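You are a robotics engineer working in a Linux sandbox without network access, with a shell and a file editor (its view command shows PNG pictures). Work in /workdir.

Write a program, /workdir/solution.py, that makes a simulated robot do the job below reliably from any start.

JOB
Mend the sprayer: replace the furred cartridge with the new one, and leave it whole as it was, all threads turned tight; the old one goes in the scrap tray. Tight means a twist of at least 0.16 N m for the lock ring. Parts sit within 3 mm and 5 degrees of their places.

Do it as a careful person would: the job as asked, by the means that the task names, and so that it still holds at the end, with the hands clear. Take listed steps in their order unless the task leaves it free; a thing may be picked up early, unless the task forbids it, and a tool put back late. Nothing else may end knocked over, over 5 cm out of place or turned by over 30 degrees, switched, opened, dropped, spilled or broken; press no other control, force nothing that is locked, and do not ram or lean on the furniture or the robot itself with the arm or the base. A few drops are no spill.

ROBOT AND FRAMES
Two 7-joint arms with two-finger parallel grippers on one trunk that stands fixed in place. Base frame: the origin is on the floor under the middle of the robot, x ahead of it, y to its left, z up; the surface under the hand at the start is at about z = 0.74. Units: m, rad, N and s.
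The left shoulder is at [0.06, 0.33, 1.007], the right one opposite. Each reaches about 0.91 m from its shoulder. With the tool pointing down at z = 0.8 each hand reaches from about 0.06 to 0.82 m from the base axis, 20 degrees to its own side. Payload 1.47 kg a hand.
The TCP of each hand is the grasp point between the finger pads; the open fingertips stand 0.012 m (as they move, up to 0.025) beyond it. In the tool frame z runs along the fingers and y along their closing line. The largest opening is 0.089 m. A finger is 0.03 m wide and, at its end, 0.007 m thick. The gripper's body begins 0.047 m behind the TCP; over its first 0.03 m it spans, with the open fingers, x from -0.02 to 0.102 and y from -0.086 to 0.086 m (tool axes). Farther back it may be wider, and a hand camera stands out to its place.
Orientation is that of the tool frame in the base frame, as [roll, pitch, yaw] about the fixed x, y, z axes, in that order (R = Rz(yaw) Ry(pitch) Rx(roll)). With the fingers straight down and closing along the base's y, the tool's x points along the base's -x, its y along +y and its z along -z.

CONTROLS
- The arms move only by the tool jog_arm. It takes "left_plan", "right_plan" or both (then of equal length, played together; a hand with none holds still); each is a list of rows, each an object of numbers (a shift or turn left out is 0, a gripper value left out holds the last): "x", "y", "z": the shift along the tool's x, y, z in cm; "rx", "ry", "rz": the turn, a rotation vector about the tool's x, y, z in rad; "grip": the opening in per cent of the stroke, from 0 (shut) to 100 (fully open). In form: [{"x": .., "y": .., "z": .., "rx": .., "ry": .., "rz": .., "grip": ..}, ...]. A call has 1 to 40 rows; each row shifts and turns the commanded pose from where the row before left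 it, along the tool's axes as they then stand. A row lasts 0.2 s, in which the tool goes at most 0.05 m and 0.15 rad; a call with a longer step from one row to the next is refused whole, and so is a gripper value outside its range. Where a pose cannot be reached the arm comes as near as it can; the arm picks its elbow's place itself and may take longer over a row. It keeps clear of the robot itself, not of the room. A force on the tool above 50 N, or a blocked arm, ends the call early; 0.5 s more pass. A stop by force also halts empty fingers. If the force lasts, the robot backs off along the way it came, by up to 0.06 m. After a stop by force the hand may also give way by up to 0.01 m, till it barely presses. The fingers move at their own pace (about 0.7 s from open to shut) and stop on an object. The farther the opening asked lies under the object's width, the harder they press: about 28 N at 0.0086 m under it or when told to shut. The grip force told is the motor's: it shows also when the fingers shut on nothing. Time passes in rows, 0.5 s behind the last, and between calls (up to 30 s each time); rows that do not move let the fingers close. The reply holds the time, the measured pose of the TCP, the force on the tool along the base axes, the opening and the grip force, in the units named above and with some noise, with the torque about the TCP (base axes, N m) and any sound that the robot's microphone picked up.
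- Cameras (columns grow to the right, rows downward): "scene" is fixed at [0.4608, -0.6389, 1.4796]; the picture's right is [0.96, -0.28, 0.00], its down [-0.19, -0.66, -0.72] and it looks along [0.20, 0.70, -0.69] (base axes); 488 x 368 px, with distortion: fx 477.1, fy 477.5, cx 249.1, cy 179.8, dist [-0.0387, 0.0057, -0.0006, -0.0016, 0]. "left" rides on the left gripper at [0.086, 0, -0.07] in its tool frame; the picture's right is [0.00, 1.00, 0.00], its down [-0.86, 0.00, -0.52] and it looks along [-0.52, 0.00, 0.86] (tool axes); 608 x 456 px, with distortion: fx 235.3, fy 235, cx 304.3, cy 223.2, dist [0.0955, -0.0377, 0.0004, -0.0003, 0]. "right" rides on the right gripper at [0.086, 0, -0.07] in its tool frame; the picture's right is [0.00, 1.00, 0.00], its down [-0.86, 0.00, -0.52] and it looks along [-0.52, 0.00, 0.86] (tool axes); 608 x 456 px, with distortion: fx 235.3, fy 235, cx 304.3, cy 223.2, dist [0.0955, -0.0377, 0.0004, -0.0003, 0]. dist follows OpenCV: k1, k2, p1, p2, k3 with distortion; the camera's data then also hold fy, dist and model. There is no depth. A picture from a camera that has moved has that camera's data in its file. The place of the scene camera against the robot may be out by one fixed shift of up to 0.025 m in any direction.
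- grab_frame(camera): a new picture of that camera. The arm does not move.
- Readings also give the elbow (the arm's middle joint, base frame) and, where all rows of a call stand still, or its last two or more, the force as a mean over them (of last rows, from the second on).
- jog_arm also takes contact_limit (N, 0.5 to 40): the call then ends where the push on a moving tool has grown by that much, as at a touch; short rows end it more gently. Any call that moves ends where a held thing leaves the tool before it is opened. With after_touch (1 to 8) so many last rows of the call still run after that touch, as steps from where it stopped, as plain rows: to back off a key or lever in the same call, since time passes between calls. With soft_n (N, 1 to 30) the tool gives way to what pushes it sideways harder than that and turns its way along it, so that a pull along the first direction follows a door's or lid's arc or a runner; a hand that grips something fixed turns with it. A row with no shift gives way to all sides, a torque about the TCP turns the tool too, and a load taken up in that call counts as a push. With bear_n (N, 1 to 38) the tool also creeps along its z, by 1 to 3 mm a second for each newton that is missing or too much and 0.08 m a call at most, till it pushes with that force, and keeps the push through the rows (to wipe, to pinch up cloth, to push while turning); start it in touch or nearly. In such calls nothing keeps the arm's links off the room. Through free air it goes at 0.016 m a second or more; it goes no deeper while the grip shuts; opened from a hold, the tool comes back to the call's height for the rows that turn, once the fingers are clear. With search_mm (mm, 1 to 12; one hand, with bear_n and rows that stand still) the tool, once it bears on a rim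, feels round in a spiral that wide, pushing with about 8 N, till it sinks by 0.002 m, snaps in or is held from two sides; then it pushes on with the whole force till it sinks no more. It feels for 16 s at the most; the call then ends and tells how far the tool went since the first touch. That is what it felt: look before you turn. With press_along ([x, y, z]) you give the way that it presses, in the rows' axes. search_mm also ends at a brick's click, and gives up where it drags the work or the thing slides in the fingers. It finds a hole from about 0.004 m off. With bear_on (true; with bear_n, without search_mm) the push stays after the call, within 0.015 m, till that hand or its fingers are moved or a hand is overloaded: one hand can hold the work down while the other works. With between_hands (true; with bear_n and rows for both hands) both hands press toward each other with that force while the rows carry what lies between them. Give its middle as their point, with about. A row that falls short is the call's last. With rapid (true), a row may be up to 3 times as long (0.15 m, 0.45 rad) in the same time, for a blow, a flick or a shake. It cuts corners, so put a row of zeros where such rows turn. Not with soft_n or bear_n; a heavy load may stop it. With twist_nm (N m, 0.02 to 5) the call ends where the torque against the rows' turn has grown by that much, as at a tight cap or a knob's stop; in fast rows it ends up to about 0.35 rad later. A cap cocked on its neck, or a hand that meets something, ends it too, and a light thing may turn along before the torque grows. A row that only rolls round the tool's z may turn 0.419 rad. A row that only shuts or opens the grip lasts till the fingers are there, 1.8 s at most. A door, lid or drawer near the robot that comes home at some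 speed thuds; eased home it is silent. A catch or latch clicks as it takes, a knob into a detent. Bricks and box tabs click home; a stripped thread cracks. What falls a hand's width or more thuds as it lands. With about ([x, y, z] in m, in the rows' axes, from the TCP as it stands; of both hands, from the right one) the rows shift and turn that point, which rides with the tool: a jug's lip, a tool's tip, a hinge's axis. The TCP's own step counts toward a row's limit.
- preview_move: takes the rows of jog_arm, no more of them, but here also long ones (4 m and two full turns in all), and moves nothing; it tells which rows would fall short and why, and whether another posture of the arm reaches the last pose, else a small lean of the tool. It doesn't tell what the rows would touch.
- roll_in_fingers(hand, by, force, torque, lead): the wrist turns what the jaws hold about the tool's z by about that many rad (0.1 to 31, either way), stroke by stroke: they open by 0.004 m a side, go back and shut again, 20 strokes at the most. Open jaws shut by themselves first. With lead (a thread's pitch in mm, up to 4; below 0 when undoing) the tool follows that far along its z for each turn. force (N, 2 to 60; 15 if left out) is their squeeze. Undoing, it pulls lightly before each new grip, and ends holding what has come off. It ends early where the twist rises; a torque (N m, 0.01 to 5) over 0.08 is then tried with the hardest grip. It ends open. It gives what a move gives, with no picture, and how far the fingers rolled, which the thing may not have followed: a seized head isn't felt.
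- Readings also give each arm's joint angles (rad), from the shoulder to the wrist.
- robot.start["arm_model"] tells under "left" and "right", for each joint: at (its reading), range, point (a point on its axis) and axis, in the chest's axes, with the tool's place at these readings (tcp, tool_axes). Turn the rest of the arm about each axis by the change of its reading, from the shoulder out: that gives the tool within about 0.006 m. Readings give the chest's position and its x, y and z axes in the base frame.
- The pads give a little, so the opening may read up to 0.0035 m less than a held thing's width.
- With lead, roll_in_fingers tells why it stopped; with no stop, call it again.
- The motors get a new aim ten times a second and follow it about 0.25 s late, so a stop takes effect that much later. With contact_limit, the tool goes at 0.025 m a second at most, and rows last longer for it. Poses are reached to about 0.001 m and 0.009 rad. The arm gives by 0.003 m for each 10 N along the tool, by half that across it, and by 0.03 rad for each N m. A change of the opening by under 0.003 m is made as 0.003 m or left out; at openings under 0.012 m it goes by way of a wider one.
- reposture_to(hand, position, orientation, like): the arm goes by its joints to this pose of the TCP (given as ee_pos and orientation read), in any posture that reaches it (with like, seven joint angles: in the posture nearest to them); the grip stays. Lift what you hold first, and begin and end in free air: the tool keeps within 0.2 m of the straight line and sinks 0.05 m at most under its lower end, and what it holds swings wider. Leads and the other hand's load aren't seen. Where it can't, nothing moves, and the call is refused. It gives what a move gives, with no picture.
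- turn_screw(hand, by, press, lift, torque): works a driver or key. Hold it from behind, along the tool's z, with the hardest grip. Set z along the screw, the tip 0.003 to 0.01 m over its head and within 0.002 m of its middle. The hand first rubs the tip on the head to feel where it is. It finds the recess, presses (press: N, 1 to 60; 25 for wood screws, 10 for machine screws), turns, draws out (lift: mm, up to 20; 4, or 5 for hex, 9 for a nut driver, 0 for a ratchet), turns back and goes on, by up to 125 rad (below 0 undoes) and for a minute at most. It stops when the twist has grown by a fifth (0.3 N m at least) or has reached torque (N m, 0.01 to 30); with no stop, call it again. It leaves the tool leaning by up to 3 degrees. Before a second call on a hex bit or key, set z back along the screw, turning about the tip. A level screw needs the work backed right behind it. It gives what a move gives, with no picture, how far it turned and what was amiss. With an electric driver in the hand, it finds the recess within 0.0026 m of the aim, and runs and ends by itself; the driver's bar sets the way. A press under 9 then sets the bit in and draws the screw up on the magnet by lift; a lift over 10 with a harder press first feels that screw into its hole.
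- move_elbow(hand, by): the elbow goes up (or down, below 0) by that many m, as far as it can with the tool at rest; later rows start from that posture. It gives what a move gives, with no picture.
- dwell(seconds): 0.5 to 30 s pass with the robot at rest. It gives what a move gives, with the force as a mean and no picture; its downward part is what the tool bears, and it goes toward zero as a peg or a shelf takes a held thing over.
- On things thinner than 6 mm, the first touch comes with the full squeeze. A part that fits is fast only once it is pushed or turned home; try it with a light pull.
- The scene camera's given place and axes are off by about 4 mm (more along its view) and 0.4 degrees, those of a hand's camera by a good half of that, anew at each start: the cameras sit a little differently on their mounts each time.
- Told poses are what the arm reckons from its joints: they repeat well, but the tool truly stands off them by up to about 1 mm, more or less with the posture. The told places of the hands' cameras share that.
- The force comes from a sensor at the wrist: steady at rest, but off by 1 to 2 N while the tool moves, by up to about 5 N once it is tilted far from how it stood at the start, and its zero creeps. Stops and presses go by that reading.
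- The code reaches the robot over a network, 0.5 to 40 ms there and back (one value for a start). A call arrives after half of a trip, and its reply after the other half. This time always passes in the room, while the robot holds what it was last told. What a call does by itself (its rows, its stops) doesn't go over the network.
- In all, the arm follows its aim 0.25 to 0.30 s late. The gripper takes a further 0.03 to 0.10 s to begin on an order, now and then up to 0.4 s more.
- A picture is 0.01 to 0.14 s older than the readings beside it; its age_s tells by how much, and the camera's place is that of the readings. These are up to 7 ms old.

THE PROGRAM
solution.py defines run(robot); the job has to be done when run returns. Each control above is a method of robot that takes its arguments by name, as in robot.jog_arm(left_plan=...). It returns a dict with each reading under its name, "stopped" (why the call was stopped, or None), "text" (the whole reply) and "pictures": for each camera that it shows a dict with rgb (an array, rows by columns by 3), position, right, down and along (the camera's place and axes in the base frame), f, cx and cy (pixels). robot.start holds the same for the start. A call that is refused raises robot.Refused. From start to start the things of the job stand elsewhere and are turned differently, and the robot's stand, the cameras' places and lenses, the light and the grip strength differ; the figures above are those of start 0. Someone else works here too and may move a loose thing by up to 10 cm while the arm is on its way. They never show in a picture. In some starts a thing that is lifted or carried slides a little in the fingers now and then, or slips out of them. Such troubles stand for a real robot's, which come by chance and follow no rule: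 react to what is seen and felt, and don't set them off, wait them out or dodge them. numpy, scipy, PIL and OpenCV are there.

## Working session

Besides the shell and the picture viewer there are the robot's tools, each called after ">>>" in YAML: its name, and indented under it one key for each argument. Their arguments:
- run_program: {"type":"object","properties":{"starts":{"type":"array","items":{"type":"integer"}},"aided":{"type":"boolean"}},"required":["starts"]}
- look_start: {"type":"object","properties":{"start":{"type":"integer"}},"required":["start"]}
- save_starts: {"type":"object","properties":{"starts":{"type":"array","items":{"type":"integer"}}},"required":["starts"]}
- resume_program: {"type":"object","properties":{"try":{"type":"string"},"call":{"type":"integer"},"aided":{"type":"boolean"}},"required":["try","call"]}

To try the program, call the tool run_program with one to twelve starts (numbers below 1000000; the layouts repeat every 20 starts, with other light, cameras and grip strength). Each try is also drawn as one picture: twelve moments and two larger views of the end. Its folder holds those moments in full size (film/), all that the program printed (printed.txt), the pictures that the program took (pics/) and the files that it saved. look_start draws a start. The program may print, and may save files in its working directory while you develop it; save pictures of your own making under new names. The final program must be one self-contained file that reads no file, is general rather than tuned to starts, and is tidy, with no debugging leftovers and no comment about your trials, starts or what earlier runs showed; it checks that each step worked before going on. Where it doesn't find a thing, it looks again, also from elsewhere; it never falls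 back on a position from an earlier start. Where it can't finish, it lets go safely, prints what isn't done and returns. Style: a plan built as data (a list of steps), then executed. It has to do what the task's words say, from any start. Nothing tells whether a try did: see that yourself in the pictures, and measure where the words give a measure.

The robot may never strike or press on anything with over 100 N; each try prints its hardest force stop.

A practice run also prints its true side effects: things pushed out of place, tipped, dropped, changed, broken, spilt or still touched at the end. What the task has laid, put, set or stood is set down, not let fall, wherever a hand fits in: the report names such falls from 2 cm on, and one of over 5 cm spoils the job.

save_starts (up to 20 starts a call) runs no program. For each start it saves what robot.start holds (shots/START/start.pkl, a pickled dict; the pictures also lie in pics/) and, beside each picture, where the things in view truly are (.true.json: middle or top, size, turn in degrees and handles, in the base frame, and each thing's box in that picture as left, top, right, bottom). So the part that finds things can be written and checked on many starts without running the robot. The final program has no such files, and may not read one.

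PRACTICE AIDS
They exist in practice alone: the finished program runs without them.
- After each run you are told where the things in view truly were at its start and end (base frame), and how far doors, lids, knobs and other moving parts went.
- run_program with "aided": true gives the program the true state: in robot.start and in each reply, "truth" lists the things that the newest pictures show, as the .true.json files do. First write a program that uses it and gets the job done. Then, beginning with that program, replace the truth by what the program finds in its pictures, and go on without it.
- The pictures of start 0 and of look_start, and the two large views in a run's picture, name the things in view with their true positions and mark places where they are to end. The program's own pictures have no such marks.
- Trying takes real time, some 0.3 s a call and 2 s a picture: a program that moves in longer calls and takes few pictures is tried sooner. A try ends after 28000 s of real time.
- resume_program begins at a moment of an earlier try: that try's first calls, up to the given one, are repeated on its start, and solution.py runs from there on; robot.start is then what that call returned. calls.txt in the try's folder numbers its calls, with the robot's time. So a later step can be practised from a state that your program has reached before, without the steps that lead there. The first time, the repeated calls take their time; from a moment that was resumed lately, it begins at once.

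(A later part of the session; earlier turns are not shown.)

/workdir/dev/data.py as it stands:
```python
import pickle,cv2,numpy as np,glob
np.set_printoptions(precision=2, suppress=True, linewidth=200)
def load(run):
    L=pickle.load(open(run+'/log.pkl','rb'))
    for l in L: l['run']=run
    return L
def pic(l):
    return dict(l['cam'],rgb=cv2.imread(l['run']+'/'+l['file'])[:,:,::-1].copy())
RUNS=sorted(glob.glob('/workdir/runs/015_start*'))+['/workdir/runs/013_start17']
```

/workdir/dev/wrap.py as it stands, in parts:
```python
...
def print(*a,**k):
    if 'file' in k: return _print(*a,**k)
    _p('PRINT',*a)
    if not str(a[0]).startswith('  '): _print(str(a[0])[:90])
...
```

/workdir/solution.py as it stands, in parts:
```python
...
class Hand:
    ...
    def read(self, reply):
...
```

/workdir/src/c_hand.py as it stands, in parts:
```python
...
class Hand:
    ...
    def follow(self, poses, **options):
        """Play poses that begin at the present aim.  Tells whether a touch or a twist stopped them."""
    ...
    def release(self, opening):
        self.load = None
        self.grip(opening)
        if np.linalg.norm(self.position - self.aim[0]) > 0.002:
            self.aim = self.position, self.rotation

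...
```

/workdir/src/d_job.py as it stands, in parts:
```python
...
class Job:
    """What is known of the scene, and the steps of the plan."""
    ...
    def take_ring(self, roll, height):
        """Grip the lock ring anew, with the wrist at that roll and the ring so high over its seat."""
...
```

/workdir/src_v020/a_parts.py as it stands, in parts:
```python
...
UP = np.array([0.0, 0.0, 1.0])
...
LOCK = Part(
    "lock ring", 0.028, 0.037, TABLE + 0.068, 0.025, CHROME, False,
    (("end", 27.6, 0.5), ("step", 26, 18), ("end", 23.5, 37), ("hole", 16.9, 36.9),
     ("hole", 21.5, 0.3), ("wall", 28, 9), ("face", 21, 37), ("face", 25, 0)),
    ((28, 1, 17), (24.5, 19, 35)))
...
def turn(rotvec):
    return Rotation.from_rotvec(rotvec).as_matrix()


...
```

```bash
cd /workdir && sed -n 350,700p src/d_job.py; cat dev/build.sh
```

```text
        hand.rise()

    def hand_over(self):
        """Pass the load to the other hand, which takes it by its other end."""
        giver = self.hand
        taker, = (hand for hand in self.hands if hand is not giver)
        part = giver.load.part
        meeting = np.array([0.42, 0.0, TABLE + 0.25])
        for hand, roll in ((giver, np.pi / 4), (taker, 3 * np.pi / 4)):
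            inward = -np.sign(hand.shoulder[1])
            rotation = orientation(inward * np.pi / 2, np.pi / 2) @ turn(inward * roll * UP)
            hand.swing(meeting - 0.15 * rotation[:, 2], rotation)
        try:
            taker.grip(2 * part.radius + 0.022)
            giver.settle(meeting)
            centre, axis = giver.held_pose()
            point = centre + axis * (part.hold - part.height / 2)
            taker.settle(point + 0.03 * axis)
            taker.follow(taker.line(point, taker.aim[1], 0.003), contact_limit=5)
            taker.grip(0.0)
            if abs(taker.width - 2 * part.radius) > 0.0025:
                raise Trouble(f"the {taker.side} hand missed the {part.name}")
            taker.load = Load(part, taker.rotation.T @ (centre - taker.position) * [0, 0, 1], -UP)
            self.hand, giver.load = taker, None
        finally:
            self.places[part] = meeting
            idle = giver if self.hand is taker else taker
            idle.release(STROKE)
            idle.jog([{"z": -2.5}] * 4)
            idle.rest()
        point = meeting + [0, 0.1 * np.sign(taker.shoulder[1]), 0]
        taker.swing(point, taker.stance(point))

    def park_load(self):
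        """Set the load down on the bare table: upright, or else so that it is easy to grip anew."""
        part, _, axis = self.hand.load
        tilt, roll, within = slant(part, axis), 0.0, 0.8
        if abs(axis[1]) > 0.7:
            tilt, roll, within = 0.0, np.pi / 2, 0.5
        elif overhang(part, tilt) > 1:
            tilt, within = wrap(4 * tilt) / 4, 0.5
        self.set_down(*self.free_spot(np.clip(tilt, MIN_TILT, MAX_TILT) * (abs(tilt) > 0.05), roll, within))

    def park(self, part, pose):
        """Move the part to the bare table, and turn it over if it stands on its head."""
        grip = self.best_grip(part, pose)
        if not grip:
            raise GiveUp(f"the {part.name} is out of reach")
        if self.pick(part, pose, grip):
            if self.hand.load.axis[2] > 0.997 and not part.two_way:
                self.hand_over()
            self.park_load()
        elif part is LOCK:
            self.turn_ring(-2 * MAX_ROLL, THREAD)
        else:
            raise Trouble(f"the {part.name} doesn't come off")

    def insert(self, grip):
        """Lower the load straight onto the head, the wrist as it was at the grip, and let go."""
        hand = self.hand
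        part, axis = hand.load.part, self.axis[hand]
        tilt = slant(part, hand.load.axis)
        rotation = hand.stance(axis, tilt if abs(tilt) > 0.03 else 0, grip.roll)
        self.carry(axis, rotation)
        if hand.check_load(0.016) < 0.2 or lean(hand.held_pose()[1]) > 0.06:
            raise Trouble(f"the {part.name} has shifted in the fingers")
        offset = rotation @ hand.load.centre - UP * part.height / 2
        hand.settle(at(axis, self.top() + 0.006) - offset, rotation)
        depth = part.seat + (THREAD if part is LOCK else 0) - 0.003 - offset[2]
        if part is BUMPER:
            depth = self.top() + 0.001 + finger_length(hand.width)
        if hand.feel(depth, 10) and hand.position[2] > depth + 0.005 and part is not BUMPER:
            hand.feel_round()
            hand.feel(depth, 10)
        if hand.position[2] > depth + 0.005:
            hand.check_load(0.03)
            if hand.held_pose()[0][2] - part.height / 2 > (self.top() + part.seat) / 2:
                raise Trouble(f"the {part.name} doesn't go in")
        hand.release(hand.width + (0.013 if part is BUMPER else 0.022))
        hand.rise()

    def take_ring(self, roll, height):
        """Grip the lock ring anew, with the wrist at that roll and the ring so high over its seat."""
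        hand = self.use(self.worker)
        point = at(self.axis[hand], LOCK.seat + LOCK.hold + height)
        hand.grip(2 * LOCK.radius + 0.018)
        if hand.position[2] > point[2] + 0.01:
            hand.travel(at(point, HIGH), hand.stance(point))
            hand.move(point)
        hand.settle(point, turn(UP * (roll - hand.roll)) @ hand.aim[1])
        idle = hand.twist
        hand.grip(0.0)
        if abs(hand.width - 2 * LOCK.radius) > 0.005:
            hand.release(STROKE)
            raise Trouble("the fingers missed the lock ring")
        return idle

    def turn_ring(self, angle, height, **options):
        """One stroke along the thread, tightening if angle is above 0.  Tells how far, and if it stopped."""
        self.take_ring(angle / 2, height)
        hand = self.hand
        (point, rotation), roll = hand.aim, hand.roll
        lead = np.clip(angle / (2 * np.pi) * PITCH, height - THREAD - 0.0005, height + 0.0005)
        stopped = hand.follow([(point - UP * lead * t, turn(-UP * angle * t) @ rotation)
                               for t in np.linspace(0, 1, int(abs(angle) / 0.14) + 2)], **options)
        hand.release(2 * LOCK.radius + 0.018)
        return abs(hand.roll - roll if stopped else angle), stopped

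    def snug(self):
        """Turn the lock ring on in small steps.  Tells whether the twist got to TIGHT."""
        idle = self.take_ring(0.5, 0.0)
        hand, twists = self.hand, [0.0]
        while len(twists) < 30 and np.mean(twists[-2:]) < TIGHT:
            point, rotation = hand.aim
            hand.follow([hand.aim, (point, turn(-UP * 0.04) @ rotation)], twist_nm=1.0)
            twists.append(hand.twist - idle)
        hand.release(2 * LOCK.radius + 0.018)
        return np.mean(twists[-2:]) >= TIGHT

    # The steps.  Each looks first; it returns True if its aim is met, else it acts and is called again.

    def survey(self, _):
        """Find the head and the trays, and note where the table is bare."""
        for hand in self.hands:
            hand.rest()
        seat = [(BUMPER.seat + BUMPER.height / 2, UP)]
        for lookouts in (LOOKOUTS[:2], LOOKOUTS[2:]):
            self.overview += self.look_over(lookouts)
            for spot in likely_spots(BUMPER, self.overview, self.table(), seat, 2):
                views = self.use(self.nearest_hand(spot)).look_round(spot)
                pose = detect(BUMPER, views[2:], grid(spot, 0.03, 0.003), seat)[0]
                if pose.score > SURE + 0.15:
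                    self.head = pose.centre
                    break
            if self.head is not None:
                break
        else:
            raise GiveUp("the sprayer is nowhere to be seen")
        self.worker = min(self.hands, key=lambda hand: hand.tilt_for(at(self.head, HIGH + 0.015)))
        self.places = {part: self.head for part in self.fitted}
        plate = patch(self.overview, DARK_GREEN, at(self.head, TABLE + 0.005), 0.18)
        red = patch(self.overview, RED, at(self.head, TABLE + 0.02), 0.55)
        along = unit(at(rectangle(plate).mean(0) - self.head[:2] if len(plate) > 50 else self.head, 0))
        self.sprayer = [(*(self.head + ahead * along + across * np.cross(UP, along))[:2], radius, TABLE + height)
                        for ahead, across, radius, height in SPRAYER]
        self.tray = rectangle(red) if len(red) > 150 else None
        for spot in likely_spots(NEW, self.overview, self.table(), rests(NEW, 4), 1):
            self.places[NEW] = at(spot, TABLE + NEW.height / 2)
        return True

    def calibrate(self, _):
        """Work out how each camera sits, and the head's axis, from views of the bumper from all round."""
        height = BUMPER.seat + BUMPER.height / 2
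        rim = BUMPER.radius * level(np.arange(4) * np.pi / 2) + UP * BUMPER.height / 2
        for hand in sorted(self.hands, key=lambda hand: hand is self.worker):
            tilt = hand.tilt_for(at(self.head, HIGH + 0.015))
            if tilt == np.inf:
                self.axis[hand] = self.head
                continue
            views = self.use(hand).look_round(self.head)
            for roll in MAX_ROLL * np.array([-1, -0.5, 0.5, 1]):
                hand.move(at(self.head, HIGH - 0.005), hand.stance(self.head, tilt) @ turn(-UP * roll))
                views.append(hand.look())
            point = at(self.head - 0.08 * level(hand.heading(self.head)), HIGH + 0.07)
            hand.rise(HIGH + 0.01)
            hand.move(point, hand.stance(point, tilt))
            views.append(hand.look())
            poses = [detect(BUMPER, [view], grid(self.head, 0.018, 0.003), [(height, UP)])[0] for view in views]
            seen = [(view, view.project(pose.centre + rim)) for view, pose in zip(views, poses) if pose.score > SURE]
            if len(seen) < 5:
                raise Trouble(f"the {hand.side} camera doesn't show the bumper well")

            def misfit(x):
                hand.mount[:] = x[2:]
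                errors = [view.project(at(x, height) + rim) - pixels for view, pixels in seen]
                return np.r_[np.ravel(errors) / 0.7, x[2:5] / 0.003, x[5:] / 0.004]

            best = least_squares(misfit, np.r_[self.head[:2], hand.mount], x_scale=0.003, loss="soft_l1").x
            hand.mount[:] = best[2:]
            self.axis[hand] = at(best, height)
        self.head = self.axis[self.worker]
        return True

    def take_off(self, part):
        pose = self.find(part)
        if not self.on_head(pose):
            return True
        self.park(part, pose)

    def unscrew(self, part):
        height = 0.0
        while height < THREAD:
            height += self.turn_ring(-2 * MAX_ROLL, height)[0] / (2 * np.pi) * PITCH
        return self.proud(part, self.find(part)) > THREAD - 0.002

    def scrap(self, part):
        tray = self.find_tray()
        pose = self.find(part)
        if cv2.pointPolygonTest(self.tray.astype(np.float32), tuple(pose.centre[:2]), True) > 0:
            return True
        grip = self.best_grip(part, pose, tray)
        if not grip:
            self.park(part, pose)
        elif grip := self.pick(part, pose, grip, tray):
            self.set_down(tray, self.hand.stance(tray, grip.tilt, grip.roll))
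        else:
            raise Trouble(f"the {part.name} doesn't come out")

    def fit(self, part):
        pose = self.find(part)
        if self.proud(part, pose) < {LOCK: THREAD + 0.004, BUMPER: 0.006}.get(part, 0.003):
            self.fitted.add(part)
            return True
        self.fitted.discard(part)
        grip = None
        if lean(pose.axis) < 0.05 and not self.on_head(pose):
            if self.shaken and part is not NEW:
                self.carry_out(Job.fit, STACK[STACK.index(part) - 1])
                return False
            grip = self.best_grip(part, pose, self.head, None if part is NEW else [self.worker])
        if not grip or (grip.tilt and part is not NEW):
            self.park(part, pose)
        else:
            self.insert(self.pick(part, pose, grip, self.head))

    def tighten(self, part):
        if self.shaken:
            self.carry_out(Job.fit, part)
        height = THREAD
        for _ in range(8):
            angle, stopped = self.turn_ring(2 * MAX_ROLL, height, twist_nm=0.09)
            height = max(0.0, height - angle / (2 * np.pi) * PITCH)
            if stopped and self.snug():
                if self.proud(part, self.find(part)) < 0.004:
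                    return True
                self.turn_ring(-2 * MAX_ROLL, height)
                raise Trouble("the lock ring went tight before it was home")
        raise Trouble("the lock ring doesn't go tight")

    def press(self, part):
        if self.shaken:
            self.carry_out(Job.fit, part)
        hand = self.use(self.worker)
        point = at(self.axis[hand], part.seat + part.height + 0.03)
        hand.travel(at(point, HIGH), hand.stance(point))
        hand.grip(2 * part.radius - 0.012)
        hand.settle(point)
        self.snapped |= "snap" in hand.jog([{"z": 0.0}] * 14, bear_n=24, soft_n=2)["text"]
        for _ in range(3):
            hand.jog([{"z": -0.3}] * 2)
        hand.release(STROKE)
        if self.proud(part, self.find(part)) > (0.003 if self.snapped else 0.001):
            raise Trouble("the rubber bumper isn't home")
        return True

    def clear_hands(self, _):
        self.hand.rest()
        return True

    # Running the plan

    def recover(self):
        """Leave the hand empty and above everything."""
        for _ in range(3):
            try:
                if self.hand.load:
                    self.park_load()
                hand = self.hand
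                if hand.width > 0.004:
                    hand.release(hand.width + 0.015)
                hand.rise()
                hand.robot.dwell(seconds=3)
                return
            except Trouble as trouble:
                print(f"  {trouble}")
        raise GiveUp(f"the {self.hand.side} hand doesn't get free")

    def abandon(self):
        """Let go safely: where nothing better works, a load is lowered onto what lies under it."""
        hand = self.hand
        for way in (self.recover, lambda: hand.load and self.set_down(hand.held_pose()[0], hand.aim[1]), hand.rest):
            try:
                way()
            except (Trouble, GiveUp, hand.robot.Refused) as reason:
                print(f"  {reason}")

    def carry_out(self, step, part):
        self.shaken, self.misses, self.tried = False, [], []
        for _ in range(10):
            try:
                if step(self, part):
                    return
            except Trouble as trouble:
                print(f"  {trouble}; trying again")
                self.recover()
                self.shaken = True
        raise GiveUp("too many tries")


PLAN = (
    (Job.survey, None),
    (Job.calibrate, None),
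    (Job.take_off, BUMPER),
    (Job.unscrew, LOCK),
    (Job.take_off, LOCK),
    (Job.take_off, ROSE),
    (Job.take_off, SWIRL),
    (Job.scrap, OLD),
    (Job.fit, NEW),
    (Job.fit, SWIRL),
    (Job.fit, ROSE),
    (Job.fit, LOCK),
    (Job.tighten, LOCK),
    (Job.fit, BUMPER),
    (Job.press, BUMPER),
    (Job.clear_hands, None),
)


def describe(step, part):
    return step.__name__.replace("_", " ") + (f" the {part.name}" if part else "")


def run(robot):
    job = Job(robot)
    for number, (step, part) in enumerate(PLAN):
        try:
            job.carry_out(step, part)
        except (GiveUp, robot.Refused) as reason:
            print(f"Stopped: {reason}.  Not done: {'; '.join(describe(*entry) for entry in PLAN[number:])}.")
            job.abandon()
            return
    print("The sprayer is mended.")
#!/bin/bash
cd /workdir; cat src/a_parts.py src/b_vision.py src/c_hand.py src/d_job.py "$@" > solution.py; python3 -m py_compile solution.py && wc -l solution.py
```

```bash
cd /workdir && cat dev/wrap.py; cat dev/sum.sh; ls runs | tail -15; grep -h -i snug runs/025*/dev.txt | head -40
```

```text
# ---- development wrapper
import pickle, time, traceback, sys
np.set_printoptions(precision=4, suppress=True, linewidth=200)
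_log=open('dev.txt','w'); _LOG=[]; _T={}; _now=[0]
def _p(*a): print('%6.1f'%_now[0],*a,file=_log,flush=True)
_print=print
def print(*a,**k):
    if 'file' in k: return _print(*a,**k)
    _p('PRINT',*a)
    if not str(a[0]).startswith('  '): _print(str(a[0])[:90])
def _true(name):
    t=_T.get(name); return None if t is None else (np.array(t.get('centre',t.get('top'))),t.get('tilt'))
class _Proxy:
    def __init__(s,r): s.r=r; s.start=r.start; s.Refused=r.Refused; s.n=0
    def jog_arm(s,**k):
        r=s.r.jog_arm(**k); s.n+=1; _now[0]=r['t']; side='left' if 'left_plan' in k else 'right'
        extra=[l for l in r['text'].split('\n') if not l.startswith(('left_','right_','chest','t:','stops so far')) and 'joints allow' not in l and 'as much as was asked' not in l]
        if extra: _p('#%d'%s.n,side[0],r[side+'_ee_pos'],'F',r[side+'_contact_force'],'w',r[side+'_width'],[e[:200] for e in extra])
        s.last=r
        return r
    def dwell(s,**k): s.n+=1; return s.r.dwell(**k)
    def reposture_to(s,**k):
        try: r=s.r.reposture_to(**k)
        except s.Refused as e: _p('REFUSED',k['hand'],k['position'],str(e)[:300]); raise
        s.n+=1; s.last=r; _now[0]=r['t']; _p('swing',k['hand'][0],r[k['hand']+'_ee_pos'],r[k['hand']+'_joint angles'],r['stopped']); return r
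    def grab_frame(s,camera):
        r=s.r.grab_frame(camera=camera); s.n+=1; pc=r['pictures'][camera]
        _T.clear(); _T.update({t['name']:t for t in r.get('truth') or []})
        f='d%03d.png'%len(_LOG); cv2.imwrite(f,pc['rgb'][:,:,::-1]); h=_J[0].hands[camera=='right']
        _LOG.append(dict(tag=sys._getframe(2).f_code.co_name,name=_step[0],side=camera,file=f,cam={k:v for k,v in pc.items() if k!='rgb'},p=h.position,R=h.rotation,w=h.width,truth=dict(_T),mount=h.mount,n=s.n))
        pickle.dump(_LOG,open('log.pkl','wb'))
        return r
_J=[None]; _step=['']
def _spy(cls,name,after=None,before=None):
    f=getattr(cls,name)
    def g(self,*a,**k):
        if before: before(self,*a,**k)
        r=f(self,*a,**k)
        if after: after(self,r,*a,**k)
        return r
    g.__name__=name; setattr(cls,name,g)
def _err(part,c):
    t=_true(part.name); return 'unseen' if t is None else 'err %s tilt %s'%(np.round((c-t[0])*1000,1),t[1])
_spy(Job,'__init__',after=lambda s,r,*a:_J.__setitem__(0,s))
_spy(Job,'carry_out',before=lambda s,st,part:(_step.__setitem__(0,describe(st,part)),_p('==',describe(st,part),'call',s.hands[0].robot.n,'cpu %.0f'%time.process_time(),*[np.round(getattr(s.hands[0].robot,'last',s.hands[0].robot.start)[k+'_joint angles'],1) for k in ('left','right')])))
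_spy(Job,'inspect',after=lambda s,r,part,spot,*a:_p('inspect',len(_LOG)-1,s.hand.side[0],part.name,spot[:2],*((r.centre,'lean %.0f score %.2f'%(np.degrees(lean(r.axis)),r.score),_err(part,r.centre)) if r else ('NONE',_true(part.name)))))
_spy(Hand,"check_load",after=lambda s,r,*a:_p('load',len(_LOG)-1,np.round(s.load.centre*1000,1),np.round(s.load.axis,2),'w',s.width,'score %.2f'%r,_err(s.load.part,s.held_pose()[0])))
_spy(Job,'pick',before=lambda s,part,pose,g,*a:_p('pick',g.hand.side[0],g.point,'cost %.2f open %.3f w %.3f tilt %.2f roll %.2f'%(g.cost,g.opening,g.width,g.tilt,wrap(np.arctan2(g.rotation[1,0],g.rotation[0,0])-g.hand.heading(g.point)))))
_spy(Job,'set_down',before=lambda s,spot,R:_p('set_down',spot,'tilt %.2f'%lean(-R[:,2])))
_spy(Hand,'feel',after=lambda s,r,h,f:_p('feel',f,'short %.1f'%((s.position[2]-h)*1000),r))
_spy(Job,'turn_ring',after=lambda s,r,*a,**k:_p('stroke',a,r))
_spy(Job,'snug',after=lambda s,r:_p('snug',r,s.hand.roll))
_spy(Job,'take_off',before=None)
_run=run
def run(robot):
    if 'FAULTS' in globals(): FAULTS(robot)
    try: _run(_Proxy(robot))
    except Exception: _p(traceback.format_exc()); _print(traceback.format_exc()[-700:])
    j=_J[0]; _p('head',j.head,'axes',list(j.axis.values()),'mounts',[h.mount for h in j.hands],'sprayer',j.sprayer[:1],j.sprayer[9:10],'tray',j.tray)
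#!/bin/bash
for d in /workdir/runs/$1_start*; do echo "--- $(basename $d)"; grep 'PRINT\|DROP\|REFUSED' $d/dev.txt | sed 's/  */ /g; s/; trying again//; s/PRINT//; s/DROP \(.*\) \[.*/DROP \1/' | awk '/DROP/{d=1; printf "%s |",$0; next} {if(d && /slipped out/){d=0; next}; d=0; printf "%s |",substr($0,1,110)} END{print ""}'; done
024_start13
024_start17
024_start18
024_start19
024_start5
025_start100
025_start101
025_start102
025_start103
025_start104
025_start105
025_start106
025_start107
025_start108
025_start109
 669.4 snug True 0.195
 635.3 snug True 0.264
 765.4 snug True 0.236
 638.9 snug True 0.229
 615.0 snug True 0.243
 639.4 snug True 0.155
 719.1 snug True 0.262
 621.6 snug True 0.094
 678.0 snug True 0.262
 622.2 snug True 0.295
```

```bash
cd /workdir && cat > dev/breakaway.py <<'EOF'

def _measure(self, part):
    idle = self.take_ring(0.0, 0.0)
    hand = self.hand
    tw = []
    for i in range(22):
        point, rotation = hand.aim
        hand.follow([hand.aim, (point, turn(UP * 0.02) @ rotation)], twist_nm=2.0)
        tw.append(round(hand.twist - idle, 3))
    print("back:", [float(x) for x in tw])
    hand.release(2 * LOCK.radius + 0.018)
    return True
_snug = Job.snug
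PLAN = PLAN[:13] + ((_measure, LOCK), (Job.clear_hands, None))
EOF
dev/build.sh dev/breakaway.py
```

```text
1323 solution.py
```

>>> run_program:
  starts: [3,12]
  aided: true

```text
start 3: the program ran to its end; ended at 689 s after 443 calls; force stops 0; side effects: none; picture: runs/026_start3/film.png
truly, at the start (base frame, m): new cartridge middle [0.52, 0.203, 0.764], turned -84.0 degrees; spray rose middle [0.62, 0.08, 0.84], turned -90.0 degrees; lock ring middle [0.62, 0.08, 0.827], turned -90.0 degrees; rubber bumper middle [0.62, 0.08, 0.84], turned -90.0 degrees; spray scrap top [0.64, -0.16, 0.744], turned -90.0 degrees; scrap tray middle [0.64, -0.16, 0.755], turned -90.0 degrees; white parts tray middle [0.577, 0.289, 0.746], turned -84.0 degrees
truly, at the end (base frame, m): spray rose middle [0.62, 0.08, 0.84], turned -90.0 degrees; lock ring middle [0.62, 0.08, 0.827], turned 42.0 degrees; rubber bumper middle [0.631, 0.24, 0.756], turned -71.0 degrees; furred cartridge middle [0.639, -0.158, 0.764], turned -109.0 degrees; spray scrap top [0.64, -0.16, 0.744], turned -90.0 degrees; white parts tray middle [0.577, 0.289, 0.746], turned -84.0 degrees
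back: [-0.28, -0.25, -0.24, -0.24, -0.21, -0.17, -0.18, -0.17, -0.15, -0.14, -0.14, -0.12, -0.1, -0.1, -0.08, -0.07, -0.06, -0.04, -0.04, -0.04, -0.03, -0.03]
The sprayer is mended.

start 12: the program ran to its end; ended at 684 s after 446 calls; force stops 0; side effects: none; picture: runs/026_start12/film.png
truly, at the start (base frame, m): new cartridge middle [0.52, 0.26, 0.764], turned -82.0 degrees; spray rose middle [0.62, 0.08, 0.84], turned -90.0 degrees; lock ring middle [0.62, 0.08, 0.827], turned -90.0 degrees; rubber bumper middle [0.62, 0.08, 0.84], turned -90.0 degrees; spray scrap top [0.64, -0.16, 0.744], turned -90.0 degrees; white parts tray middle [0.573, 0.349, 0.746], turned -82.0 degrees; scrap tray middle [0.64, -0.16, 0.755], turned -90.0 degrees
truly, at the end (base frame, m): spray rose middle [0.62, 0.08, 0.84], turned -90.0 degrees; lock ring middle [0.62, 0.08, 0.827], turned 52.0 degrees; rubber bumper middle [0.52, -0.011, 0.752], turned -98.0 degrees; furred cartridge middle [0.643, -0.158, 0.764], turned -111.0 degrees; spray scrap top [0.64, -0.16, 0.744], turned -90.0 degrees; white parts tray middle [0.573, 0.349, 0.746], turned -82.0 degrees
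back: [-0.24, -0.24, -0.24, -0.23, -0.21, -0.2, -0.19, -0.18, -0.16, -0.14, -0.13, -0.12, -0.11, -0.09, -0.08, -0.06, -0.06, -0.05, -0.04, -0.05, -0.05, -0.05]
The sprayer is mended.
```

```bash
cd /workdir && dev/build.sh && awk 'length>110{print FILENAME": "FNR": "length}' src/*.py; cat > dev/unused.py <<'EOF'
import ast,re,collections
src=open('/workdir/solution.py').read()
tree=ast.parse(src)
names=collections.Counter(re.findall(r'[A-Za-z_]\w*',src))
for n in ast.walk(tree):
    if isinstance(n,(ast.FunctionDef,ast.ClassDef)) and names[n.name]<2 : print('unused def',n.name)
for n in tree.body:
    if isinstance(n,ast.Assign):
        for t in ast.walk(n.targets[0]):
            if isinstance(t,ast.Name) and names[t.id]<2: print('unused const',t.id)
for f in ast.walk(tree):
    if isinstance(f,ast.FunctionDef):
        st={x.id for x in ast.walk(f) if isinstance(x,ast.Name) and isinstance(x.ctx,ast.Store)}|{a.arg for a in f.args.args}
        ld={x.id for x in ast.walk(f) if isinstance(x,ast.Name) and isinstance(x.ctx,ast.Load)}
        for u in st-ld-{'_','self'}: print('unused local',f.name,u)
attrs=collections.Counter(x.attr for x in ast.walk(tree) if isinstance(x,ast.Attribute) and isinstance(x.ctx,ast.Load))
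for x in ast.walk(tree):
    if isinstance(x,ast.Attribute) and isinstance(x.ctx,ast.Store) and not attrs[x.attr]: print('unused attr',x.attr)
EOF
python3 dev/unused.py; grep -n "rise(" src/*.py
```

```text
1309 solution.py
src/b_vision.py: 105: 113
src/b_vision.py: 195: 115
src/b_vision.py: 232: 112
src/c_hand.py: 98: 115
src/c_hand.py: 174: 114
src/c_hand.py: 188: 117
src/c_hand.py: 217: 114
src/c_hand.py: 233: 113
src/d_job.py: 103: 113
src/d_job.py: 106: 114
src/d_job.py: 127: 117
src/d_job.py: 199: 111
src/d_job.py: 222: 116
src/d_job.py: 248: 118
src/d_job.py: 273: 116
src/d_job.py: 302: 120
src/d_job.py: 333: 113
src/d_job.py: 338: 116
src/d_job.py: 493: 113
src/d_job.py: 517: 112
src/d_job.py: 518: 117
src/d_job.py: 630: 116
src/c_hand.py:170:    def rise(self, height=HIGH):
src/c_hand.py:178:        self.rise()
src/c_hand.py:185:        self.rise()
src/c_hand.py:228:            self.rise()
src/d_job.py:68:            self.use(hand).rise()
src/d_job.py:350:        hand.rise()
src/d_job.py:429:        hand.rise()
src/d_job.py:514:            hand.rise(HIGH + 0.01)
src/d_job.py:620:                hand.rise()
```

>>> run_program:
  starts: [110,111,112,113,114,115,116,117,118,119]

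```text
start 110: the program ran to its end; ended at 716 s after 476 calls; force stops 0; side effects: none; picture: runs/027_start110/film.png
truly, at the start (base frame, m): new cartridge middle [0.577, 0.262, 0.764], turned -83.0 degrees; spray rose middle [0.57, 0.08, 0.84], turned -90.0 degrees; lock ring middle [0.57, 0.08, 0.827], turned -90.0 degrees; rubber bumper middle [0.57, 0.08, 0.84], turned -90.0 degrees; spray scrap top [0.59, -0.16, 0.744], turned -90.0 degrees; white parts tray middle [0.632, 0.35, 0.746], turned -83.0 degrees; scrap tray middle [0.59, -0.16, 0.755], turned -90.0 degrees
truly, at the end (base frame, m): spray rose middle [0.57, 0.08, 0.84], turned -90.0 degrees; lock ring middle [0.57, 0.08, 0.827], turned 24.0 degrees; rubber bumper middle [0.57, 0.08, 0.84], turned -85.0 degrees; furred cartridge middle [0.592, -0.161, 0.764], turned -110.0 degrees; spray scrap top [0.59, -0.16, 0.744], turned -90.0 degrees; white parts tray middle [0.632, 0.35, 0.746], turned -83.0 degrees; scrap tray middle [0.59, -0.16, 0.755], turned -90.0 degrees
The sprayer is mended.

start 111: the program ran to its end; ended at 734 s after 480 calls; force stops 0; side effects: none; picture: runs/027_start111/film.png
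truly, at the start (base frame, m): new cartridge middle [0.514, 0.161, 0.764], turned -71.0 degrees; spray rose middle [0.57, -0.02, 0.84], turned -90.0 degrees; lock ring middle [0.57, -0.02, 0.827], turned -90.0 degrees; rubber bumper middle [0.57, -0.02, 0.84], turned -90.0 degrees; spray scrap top [0.59, -0.26, 0.744], turned -90.0 degrees; scrap tray middle [0.59, -0.26, 0.755], turned -90.0 degrees; white parts tray middle [0.548, 0.258, 0.746], turned -71.0 degrees
truly, at the end (base frame, m): spray rose middle [0.57, -0.02, 0.84], turned -84.0 degrees; lock ring middle [0.57, -0.02, 0.827], turned 26.0 degrees; rubber bumper middle [0.57, -0.02, 0.84], turned -83.0 degrees; furred cartridge middle [0.589, -0.259, 0.764], turned -114.0 degrees; spray scrap top [0.59, -0.26, 0.744], turned -90.0 degrees; white parts tray middle [0.548, 0.258, 0.746], turned -71.0 degrees; scrap tray middle [0.59, -0.26, 0.755], turned -90.0 degrees
The sprayer is mended.

start 112: the program ran to its end; ended at 716 s after 468 calls; force stops 0; side effects: none; picture: runs/027_start112/film.png
truly, at the start (base frame, m): new cartridge middle [0.52, 0.26, 0.764], turned -82.0 degrees; spray rose middle [0.62, 0.08, 0.84], turned -90.0 degrees; lock ring middle [0.62, 0.08, 0.827], turned -90.0 degrees; rubber bumper middle [0.62, 0.08, 0.84], turned -90.0 degrees; spray scrap top [0.64, -0.16, 0.744], turned -90.0 degrees; white parts tray middle [0.573, 0.349, 0.746], turned -82.0 degrees
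truly, at the end (base frame, m): spray rose middle [0.62, 0.08, 0.84], turned -92.0 degrees; lock ring middle [0.62, 0.08, 0.827], turned 23.0 degrees; rubber bumper middle [0.62, 0.08, 0.84], turned -87.0 degrees; furred cartridge middle [0.641, -0.16, 0.764], turned -111.0 degrees; spray scrap top [0.64, -0.16, 0.744], turned -90.0 degrees; white parts tray middle [0.573, 0.349, 0.746], turned -82.0 degrees
The sprayer is mended.

start 113: the program ran to its end; ended at 868 s after 552 calls; force stops 0; side effects: none; picture: runs/027_start113/film.png
truly, at the start (base frame, m): new cartridge middle [0.514, 0.242, 0.764], turned -112.0 degrees; spray rose middle [0.62, 0.03, 0.84], turned -90.0 degrees; lock ring middle [0.62, 0.03, 0.827], turned -90.0 degrees; rubber bumper middle [0.62, 0.03, 0.84], turned -90.0 degrees; spray scrap top [0.64, -0.21, 0.744], turned -90.0 degrees; white parts tray middle [0.604, 0.292, 0.746], turned -112.0 degrees
truly, at the end (base frame, m): spray rose middle [0.62, 0.03, 0.84], turned -91.0 degrees; lock ring middle [0.62, 0.03, 0.827], turned -49.0 degrees; rubber bumper middle [0.62, 0.03, 0.84], turned -87.0 degrees; furred cartridge middle [0.639, -0.21, 0.764], turned -111.0 degrees; spray scrap top [0.64, -0.21, 0.744], turned -90.0 degrees; white parts tray middle [0.604, 0.292, 0.746], turned -112.0 degrees; scrap tray middle [0.64, -0.21, 0.755], turned -90.0 degrees
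  the lock ring slipped out of the fingers; trying again
The sprayer is mended.

start 114: the program ran to its end; ended at 861 s after 561 calls; force stops 0; side effects: none; picture: runs/027_start114/film.png
truly, at the start (base frame, m): new cartridge middle [0.48, 0.184, 0.764], turned -92.0 degrees; spray rose middle [0.62, 0.03, 0.84], turned -90.0 degrees; lock ring middle [0.62, 0.03, 0.827], turned -90.0 degrees; rubber bumper middle [0.62, 0.03, 0.84], turned -90.0 degrees; spray scrap top [0.64, -0.21, 0.744], turned -90.0 degrees; white parts tray middle [0.548, 0.261, 0.746], turned -92.0 degrees; scrap tray middle [0.64, -0.21, 0.755], turned -90.0 degrees
truly, at the end (base frame, m): spray rose middle [0.62, 0.03, 0.84], turned -106.0 degrees; lock ring middle [0.62, 0.03, 0.827], turned -13.0 degrees; rubber bumper middle [0.62, 0.03, 0.84], turned -85.0 degrees; furred cartridge middle [0.639, -0.21, 0.764], turned -112.0 degrees; spray scrap top [0.64, -0.21, 0.744], turned -90.0 degrees; white parts tray middle [0.548, 0.262, 0.746], turned -92.0 degrees; scrap tray middle [0.64, -0.21, 0.755], turned -90.0 degrees
  the lock ring slipped out of the fingers; trying again
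  the fingers missed the swirl ring; trying again
  the fingers missed the lock ring; trying again
The sprayer is mended.

start 115: the program ran to its end; ended at 736 s after 471 calls; force stops 0; side effects: none; picture: runs/027_start115/film.png
truly, at the start (base frame, m): new cartridge middle [0.445, 0.202, 0.764], turned -103.0 degrees; spray rose middle [0.57, 0.03, 0.84], turned -90.0 degrees; lock ring middle [0.57, 0.03, 0.827], turned -90.0 degrees; rubber bumper middle [0.57, 0.03, 0.84], turned -90.0 degrees; spray scrap top [0.59, -0.21, 0.744], turned -90.0 degrees; white parts tray middle [0.526, 0.266, 0.746], turned -103.0 degrees; scrap tray middle [0.59, -0.21, 0.755], turned -90.0 degrees
truly, at the end (base frame, m): spray rose middle [0.571, 0.03, 0.84], turned -90.0 degrees; lock ring middle [0.57, 0.03, 0.827], turned 26.0 degrees; rubber bumper middle [0.57, 0.03, 0.84], turned -89.0 degrees; furred cartridge middle [0.589, -0.208, 0.764], turned -117.0 degrees; spray scrap top [0.59, -0.21, 0.744], turned -90.0 degrees; white parts tray middle [0.526, 0.266, 0.746], turned -103.0 degrees; scrap tray middle [0.59, -0.21, 0.755], turned -90.0 degrees
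The sprayer is mended.

start 116: the program ran to its end; ended at 681 s after 449 calls; force stops 0; side effects: none; picture: runs/027_start116/film.png
truly, at the start (base frame, m): new cartridge middle [0.54, 0.315, 0.764], turned -100.0 degrees; spray rose middle [0.57, 0.13, 0.84], turned -90.0 degrees; lock ring middle [0.57, 0.13, 0.827], turned -90.0 degrees; rubber bumper middle [0.57, 0.13, 0.84], turned -90.0 degrees; spray scrap top [0.59, -0.11, 0.744], turned -90.0 degrees; white parts tray middle [0.617, 0.383, 0.746], turned -100.0 degrees; scrap tray middle [0.59, -0.11, 0.755], turned -90.0 degrees
truly, at the end (base frame, m): spray rose middle [0.57, 0.131, 0.84], turned -91.0 degrees; lock ring middle [0.57, 0.13, 0.827], turned 25.0 degrees; rubber bumper middle [0.57, 0.13, 0.84], turned -87.0 degrees; furred cartridge middle [0.591, -0.11, 0.764], turned -108.0 degrees; spray scrap top [0.59, -0.11, 0.744], turned -90.0 degrees; white parts tray middle [0.617, 0.383, 0.746], turned -100.0 degrees
The sprayer is mended.

start 117: the program ran to its end; ended at 755 s after 476 calls; force stops 0; side effects: none; picture: runs/027_start117/film.png
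truly, at the start (base frame, m): new cartridge middle [0.624, 0.247, 0.764], turned -100.0 degrees; spray rose middle [0.67, 0.08, 0.84], turned -90.0 degrees; lock ring middle [0.67, 0.08, 0.827], turned -90.0 degrees; rubber bumper middle [0.67, 0.08, 0.84], turned -90.0 degrees; spray scrap top [0.69, -0.16, 0.744], turned -90.0 degrees; white parts tray middle [0.701, 0.314, 0.746], turned -100.0 degrees
truly, at the end (base frame, m): spray rose middle [0.67, 0.08, 0.84], turned -95.0 degrees; lock ring middle [0.67, 0.08, 0.827], turned 23.0 degrees; rubber bumper middle [0.67, 0.08, 0.84], turned -86.0 degrees; furred cartridge middle [0.688, -0.158, 0.764], turned -109.0 degrees; spray scrap top [0.69, -0.16, 0.744], turned -90.0 degrees; white parts tray middle [0.701, 0.314, 0.746], turned -100.0 degrees
The sprayer is mended.

start 118: the program ran to its end; ended at 714 s after 466 calls; force stops 0; side effects: none; picture: runs/027_start118/film.png
truly, at the start (base frame, m): new cartridge middle [0.432, 0.256, 0.764], turned -110.0 degrees; spray rose middle [0.57, 0.08, 0.84], turned -90.0 degrees; lock ring middle [0.57, 0.08, 0.827], turned -90.0 degrees; rubber bumper middle [0.57, 0.08, 0.84], turned -90.0 degrees; spray scrap top [0.59, -0.16, 0.744], turned -90.0 degrees; white parts tray middle [0.52, 0.31, 0.746], turned -110.0 degrees; scrap tray middle [0.59, -0.16, 0.755], turned -90.0 degrees
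truly, at the end (base frame, m): spray rose middle [0.57, 0.08, 0.84], turned -90.0 degrees; lock ring middle [0.57, 0.08, 0.827], turned 26.0 degrees; rubber bumper middle [0.57, 0.08, 0.84], turned -87.0 degrees; furred cartridge middle [0.592, -0.161, 0.764], turned -111.0 degrees; spray scrap top [0.59, -0.16, 0.744], turned -90.0 degrees; white parts tray middle [0.52, 0.31, 0.746], turned -110.0 degrees; scrap tray middle [0.59, -0.16, 0.755], turned -90.0 degrees
The sprayer is mended.

start 119: the program ran to its end; ended at 408 s after 233 calls; force stops 0; side effects: none; picture: runs/027_start119/film.png
truly, at the start (base frame, m): new cartridge middle [0.471, 0.226, 0.764], turned -79.0 degrees; spray rose middle [0.57, 0.13, 0.84], turned -90.0 degrees; lock ring middle [0.57, 0.13, 0.827], turned -90.0 degrees; rubber bumper middle [0.57, 0.13, 0.84], turned -90.0 degrees; spray scrap top [0.59, -0.11, 0.744], turned -90.0 degrees; white parts tray middle [0.521, 0.317, 0.746], turned -79.0 degrees; scrap tray middle [0.59, -0.11, 0.755], turned -90.0 degrees
truly, at the end (base frame, m): spray rose middle [0.569, 0.129, 0.84], turned -90.0 degrees; lock ring middle [0.467, 0.238, 0.762], turned -50.0 degrees; rubber bumper middle [0.471, 0.04, 0.752], turned -103.0 degrees; spray scrap top [0.59, -0.11, 0.744], turned -90.0 degrees; white parts tray middle [0.521, 0.316, 0.746], turned -79.0 degrees
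  the lock ring slipped out of the fingers; trying again
Stopped: the lock ring is nowhere to be seen.  Not done: take off the lock ring; take off the spray rose; take off the swirl ring; scrap the furred cartridge; fit the new cartridge; fit the swirl ring; fit the spray rose; fit the lock ring; tighten the lock ring; fit the rubber bumper; press the rubber bumper; clear hands.
```

View /workdir/runs/027_start119/film.png

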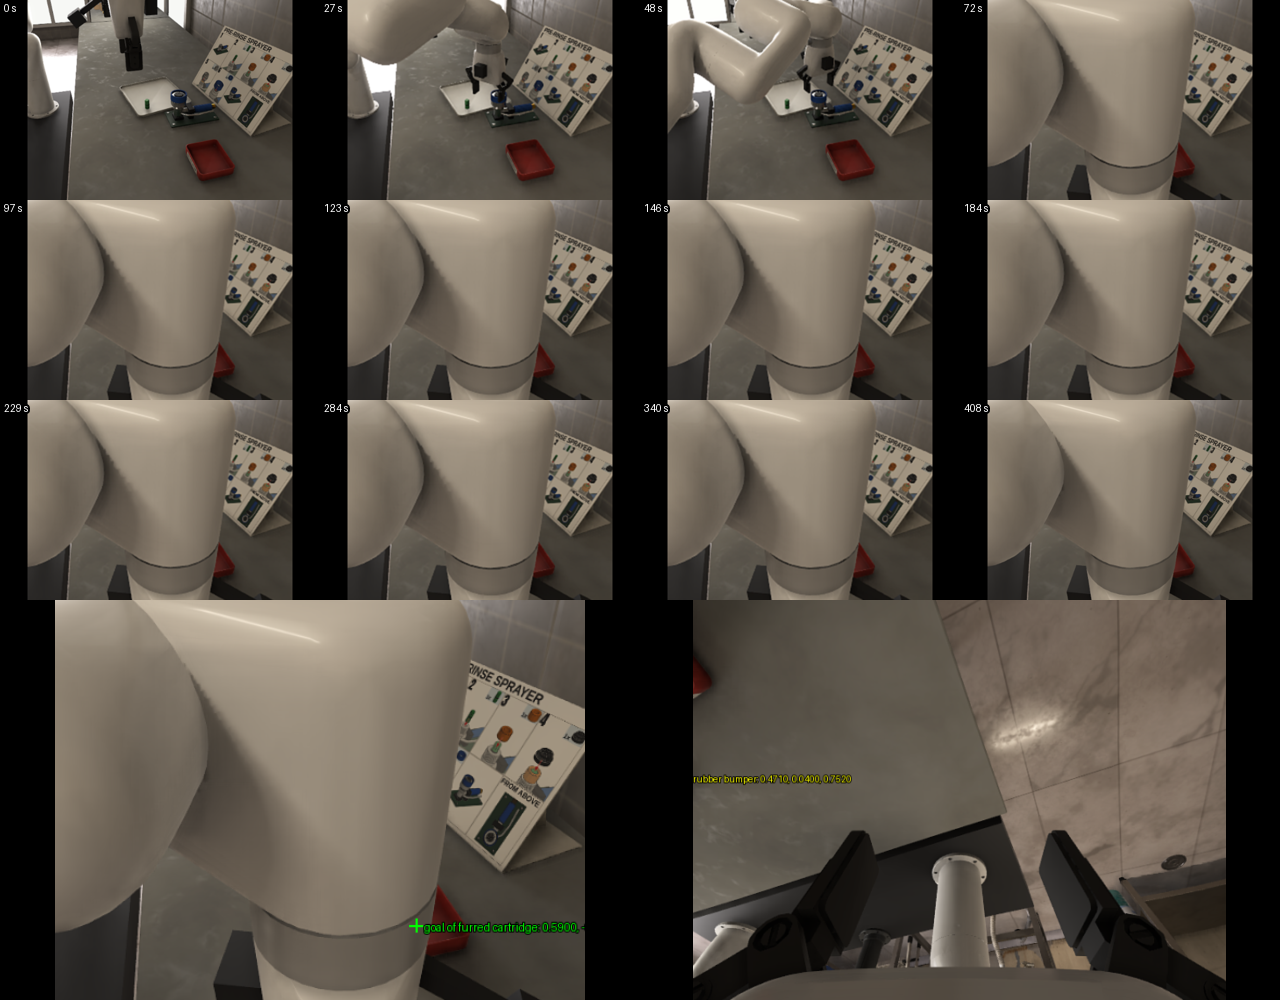

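```bash
cd /workdir/runs/027_start119 && ls; ls pics | wc -l; ls pics | tail -70 | tr '\n' ' '; tail -75 calls.txt | cut -c1-140 | head -20; cat ../../dev/offline.py | head -60
```

```text
calls.txt
film
film.png
pics
printed.txt
solution.py
158
180_left.json 180_left.png 182_left.json 182_left.png 186_left.json 186_left.png 191_right.json 191_right.png 196_left.json 196_left.png 198_left.json 198_left.png 200_left.json 200_left.png 203_left.json 203_left.png 205_left.json 205_left.png 207_left.json 207_left.png 209_left.json 209_left.png 211_left.json 211_left.png 213_left.json 213_left.png 217_left.json 217_left.png 219_left.json 219_left.png 224_right.json 224_right.png 227_right.json 227_right.png 231_left.json 231_left.png 234_left.json 234_left.png 236_left.json 236_left.png 238_left.json 238_left.png 240_left.json 240_left.png 242_left.json 242_left.png 245_left.json 245_left.png 247_left.json 247_left.png 249_left.json 249_left.png 251_left.json 251_left.png 253_left.json 253_left.png 255_left.json 255_left.png 258_left.json 258_left.png 260_left.json 260_left.png 262_left.json 262_left.png 264_left.json 264_left.png 266_left.json 266_left.png 268_left.json 268_left.png 159 262.3 s grab_frame
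160 263.6 s jog_arm
161 269.6 s reposture_to
162 272.3 s jog_arm
163 272.3 s grab_frame
164 273.4 s jog_arm
165 273.4 s grab_frame
166 275.4 s jog_arm
167 275.4 s grab_frame
168 284.5 s jog_arm
169 284.5 s grab_frame
170 285.6 s jog_arm
171 285.6 s grab_frame
172 286.8 s jog_arm
173 286.8 s grab_frame
174 295.1 s jog_arm
175 295.1 s grab_frame
176 296.3 s jog_arm
177 296.3 s grab_frame
178 297.6 s jog_arm
import sys,pickle,time; sys.path.insert(0,'/workdir/dev')
from data import *
exec(''.join(open('/workdir/src/'+f).read() for f in ('a_parts.py','b_vision.py','c_hand.py','d_job.py')))
class R: start=pickle.load(open('/workdir/shots/0/start.pkl','rb'))
PARTS=(BUMPER,LOCK,ROSE,SWIRL,NEW,OLD)
def view(l): return View(pic(l),l['mount'])
def job(run,i):
    L=load(run); j=Job(R); T={}
    for l in L[:i+3]: T.update(l['truth'])
    j.head=np.array([l for l in L if 'rubber bumper' in l['truth']][0]['truth']['rubber bumper']['centre'])
    j.worker=j.hands[0]; j.axis={h:j.head for h in j.hands}; j.hand=j.hands[L[i]['side']=='right']
    j.overview=[view(l) for l in L[:4]]; j.close_up=[view(l) for l in L[i:i+3]]
    plate=patch(j.overview,DARK_GREEN,at(j.head,TABLE+0.005),0.18); along=unit(at(rectangle(plate).mean(0)-j.head[:2],0))
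    j.sprayer=[(*(j.head+a*along+b*np.cross(UP,along))[:2],r,TABLE+h) for a,b,r,h in SPRAYER]
    j.tray=rectangle(patch(j.overview,RED,at(j.head,TABLE+0.02),0.55))
    j.places={p:np.array(T[p.name]['centre']) for p in PARTS if p.name in T}
    j.fitted={p for p,c in j.places.items() if c[2]>0.8}
    return j,L
def show(j,part,g,k=0,size=130):
    v=j.close_up[k]; c=v.project(j.places[part]); o=np.round(c-size).astype(int)
    im=np.pad(v.picture['rgb'][:,:,::-1],((300,300),(300,300),(0,0)))[o[1]+300:o[1]+300+2*size,o[0]+300:o[0]+300+2*size]
    im=cv2.resize(np.clip((im/255.)**0.75*280,0,255).astype('uint8'),(390,390),interpolation=cv2.INTER_CUBIC)
    P=lambda p:np.round((v.project(np.array(p))-o)*390/(2*size)).astype(np.int32)
    for x,y,r,h in j.obstacles(part): cv2.polylines(im,[P(np.array([x,y,h])+r*level(np.arange(12)*np.pi/6))],True,(0,255,255),1)
    if g:
        for s in (-1,1): cv2.polylines(im,[P(g.point+finger_points(g.opening,s)[[0,2,5,3]]@g.rotation.T)],True,(0,0,255),1)
        cv2.line(im,tuple(P(g.point)),tuple(P(g.point+0.03*g.rotation[:,0])),(255,0,255),1)
    return im
def tile(T,cols=4):
    while len(T)%cols: T.append(T[0]*0)
    cv2.imwrite('/workdir/pics/v.png',np.vstack([np.hstack(T[k:k+cols]) for k in range(0,len(T),cols)]))
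def told(g): return 'none' if not g else '%s cost %.2f tilt %.2f open %.3f w %.3f roll %.2f'%(g.hand.side[0],g.cost,g.tilt,g.opening,g.width,wrap(np.arctan2(g.rotation[1,0],g.rotation[0,0])-g.hand.heading(g.point)))
```

```bash
cd /workdir && cat > dev/sheet.py <<'EOF'
import sys,glob,cv2,numpy as np,os
run=sys.argv[1]; a,b=int(sys.argv[2]),int(sys.argv[3]); cols=int(sys.argv[4]) if len(sys.argv)>4 else 6
fs=sorted(f for f in glob.glob(f'/workdir/runs/{run}/pics/*.png') if a<=int(os.path.basename(f).split('_')[0])<=b)
w=1500//cols; T=[]
for f in fs:
    im=cv2.imread(f); im=np.clip((im/255.)**0.8*270,0,255).astype('uint8'); im=cv2.resize(im,(w,w*3//4),interpolation=cv2.INTER_AREA)
    cv2.putText(im,os.path.basename(f)[:-4],(3,14),0,0.45,(0,255,255),1); T.append(im)
while len(T)%cols: T.append(T[0]*0)
cv2.imwrite('/workdir/pics/v.png',np.vstack([np.hstack(T[k:k+cols]) for k in range(0,len(T),cols)]))
EOF
python3 dev/sheet.py 027_start119 105 268 7; ls runs/027_start119/pics/*.png | xargs -n1 basename | tr '\n' ' '
```

```text
000_left.png 000_right.png 000_scene.png 006_left.png 009_left.png 015_right.png 017_right.png 021_right.png 023_right.png 025_right.png 028_right.png 030_right.png 032_right.png 035_right.png 037_right.png 040_right.png 042_right.png 046_right.png 051_left.png 054_left.png 056_left.png 059_left.png 061_left.png 064_left.png 066_left.png 070_left.png 072_left.png 075_left.png 077_left.png 086_left.png 096_left.png 098_left.png 101_left.png 142_left.png 144_left.png 146_left.png 149_left.png 151_left.png 153_left.png 161_left.png 171_left.png 173_left.png 175_left.png 178_left.png 180_left.png 182_left.png 186_left.png 191_right.png 196_left.png 198_left.png 200_left.png 203_left.png 205_left.png 207_left.png 209_left.png 211_left.png 213_left.png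 217_left.png 219_left.png 224_right.png 227_right.png 231_left.png 234_left.png 236_left.png 238_left.png 240_left.png 242_left.png 245_left.png 247_left.png 249_left.png 251_left.png 253_left.png 255_left.png 258_left.png 260_left.png 262_left.png 264_left.png 266_left.png 268_left.png 
```

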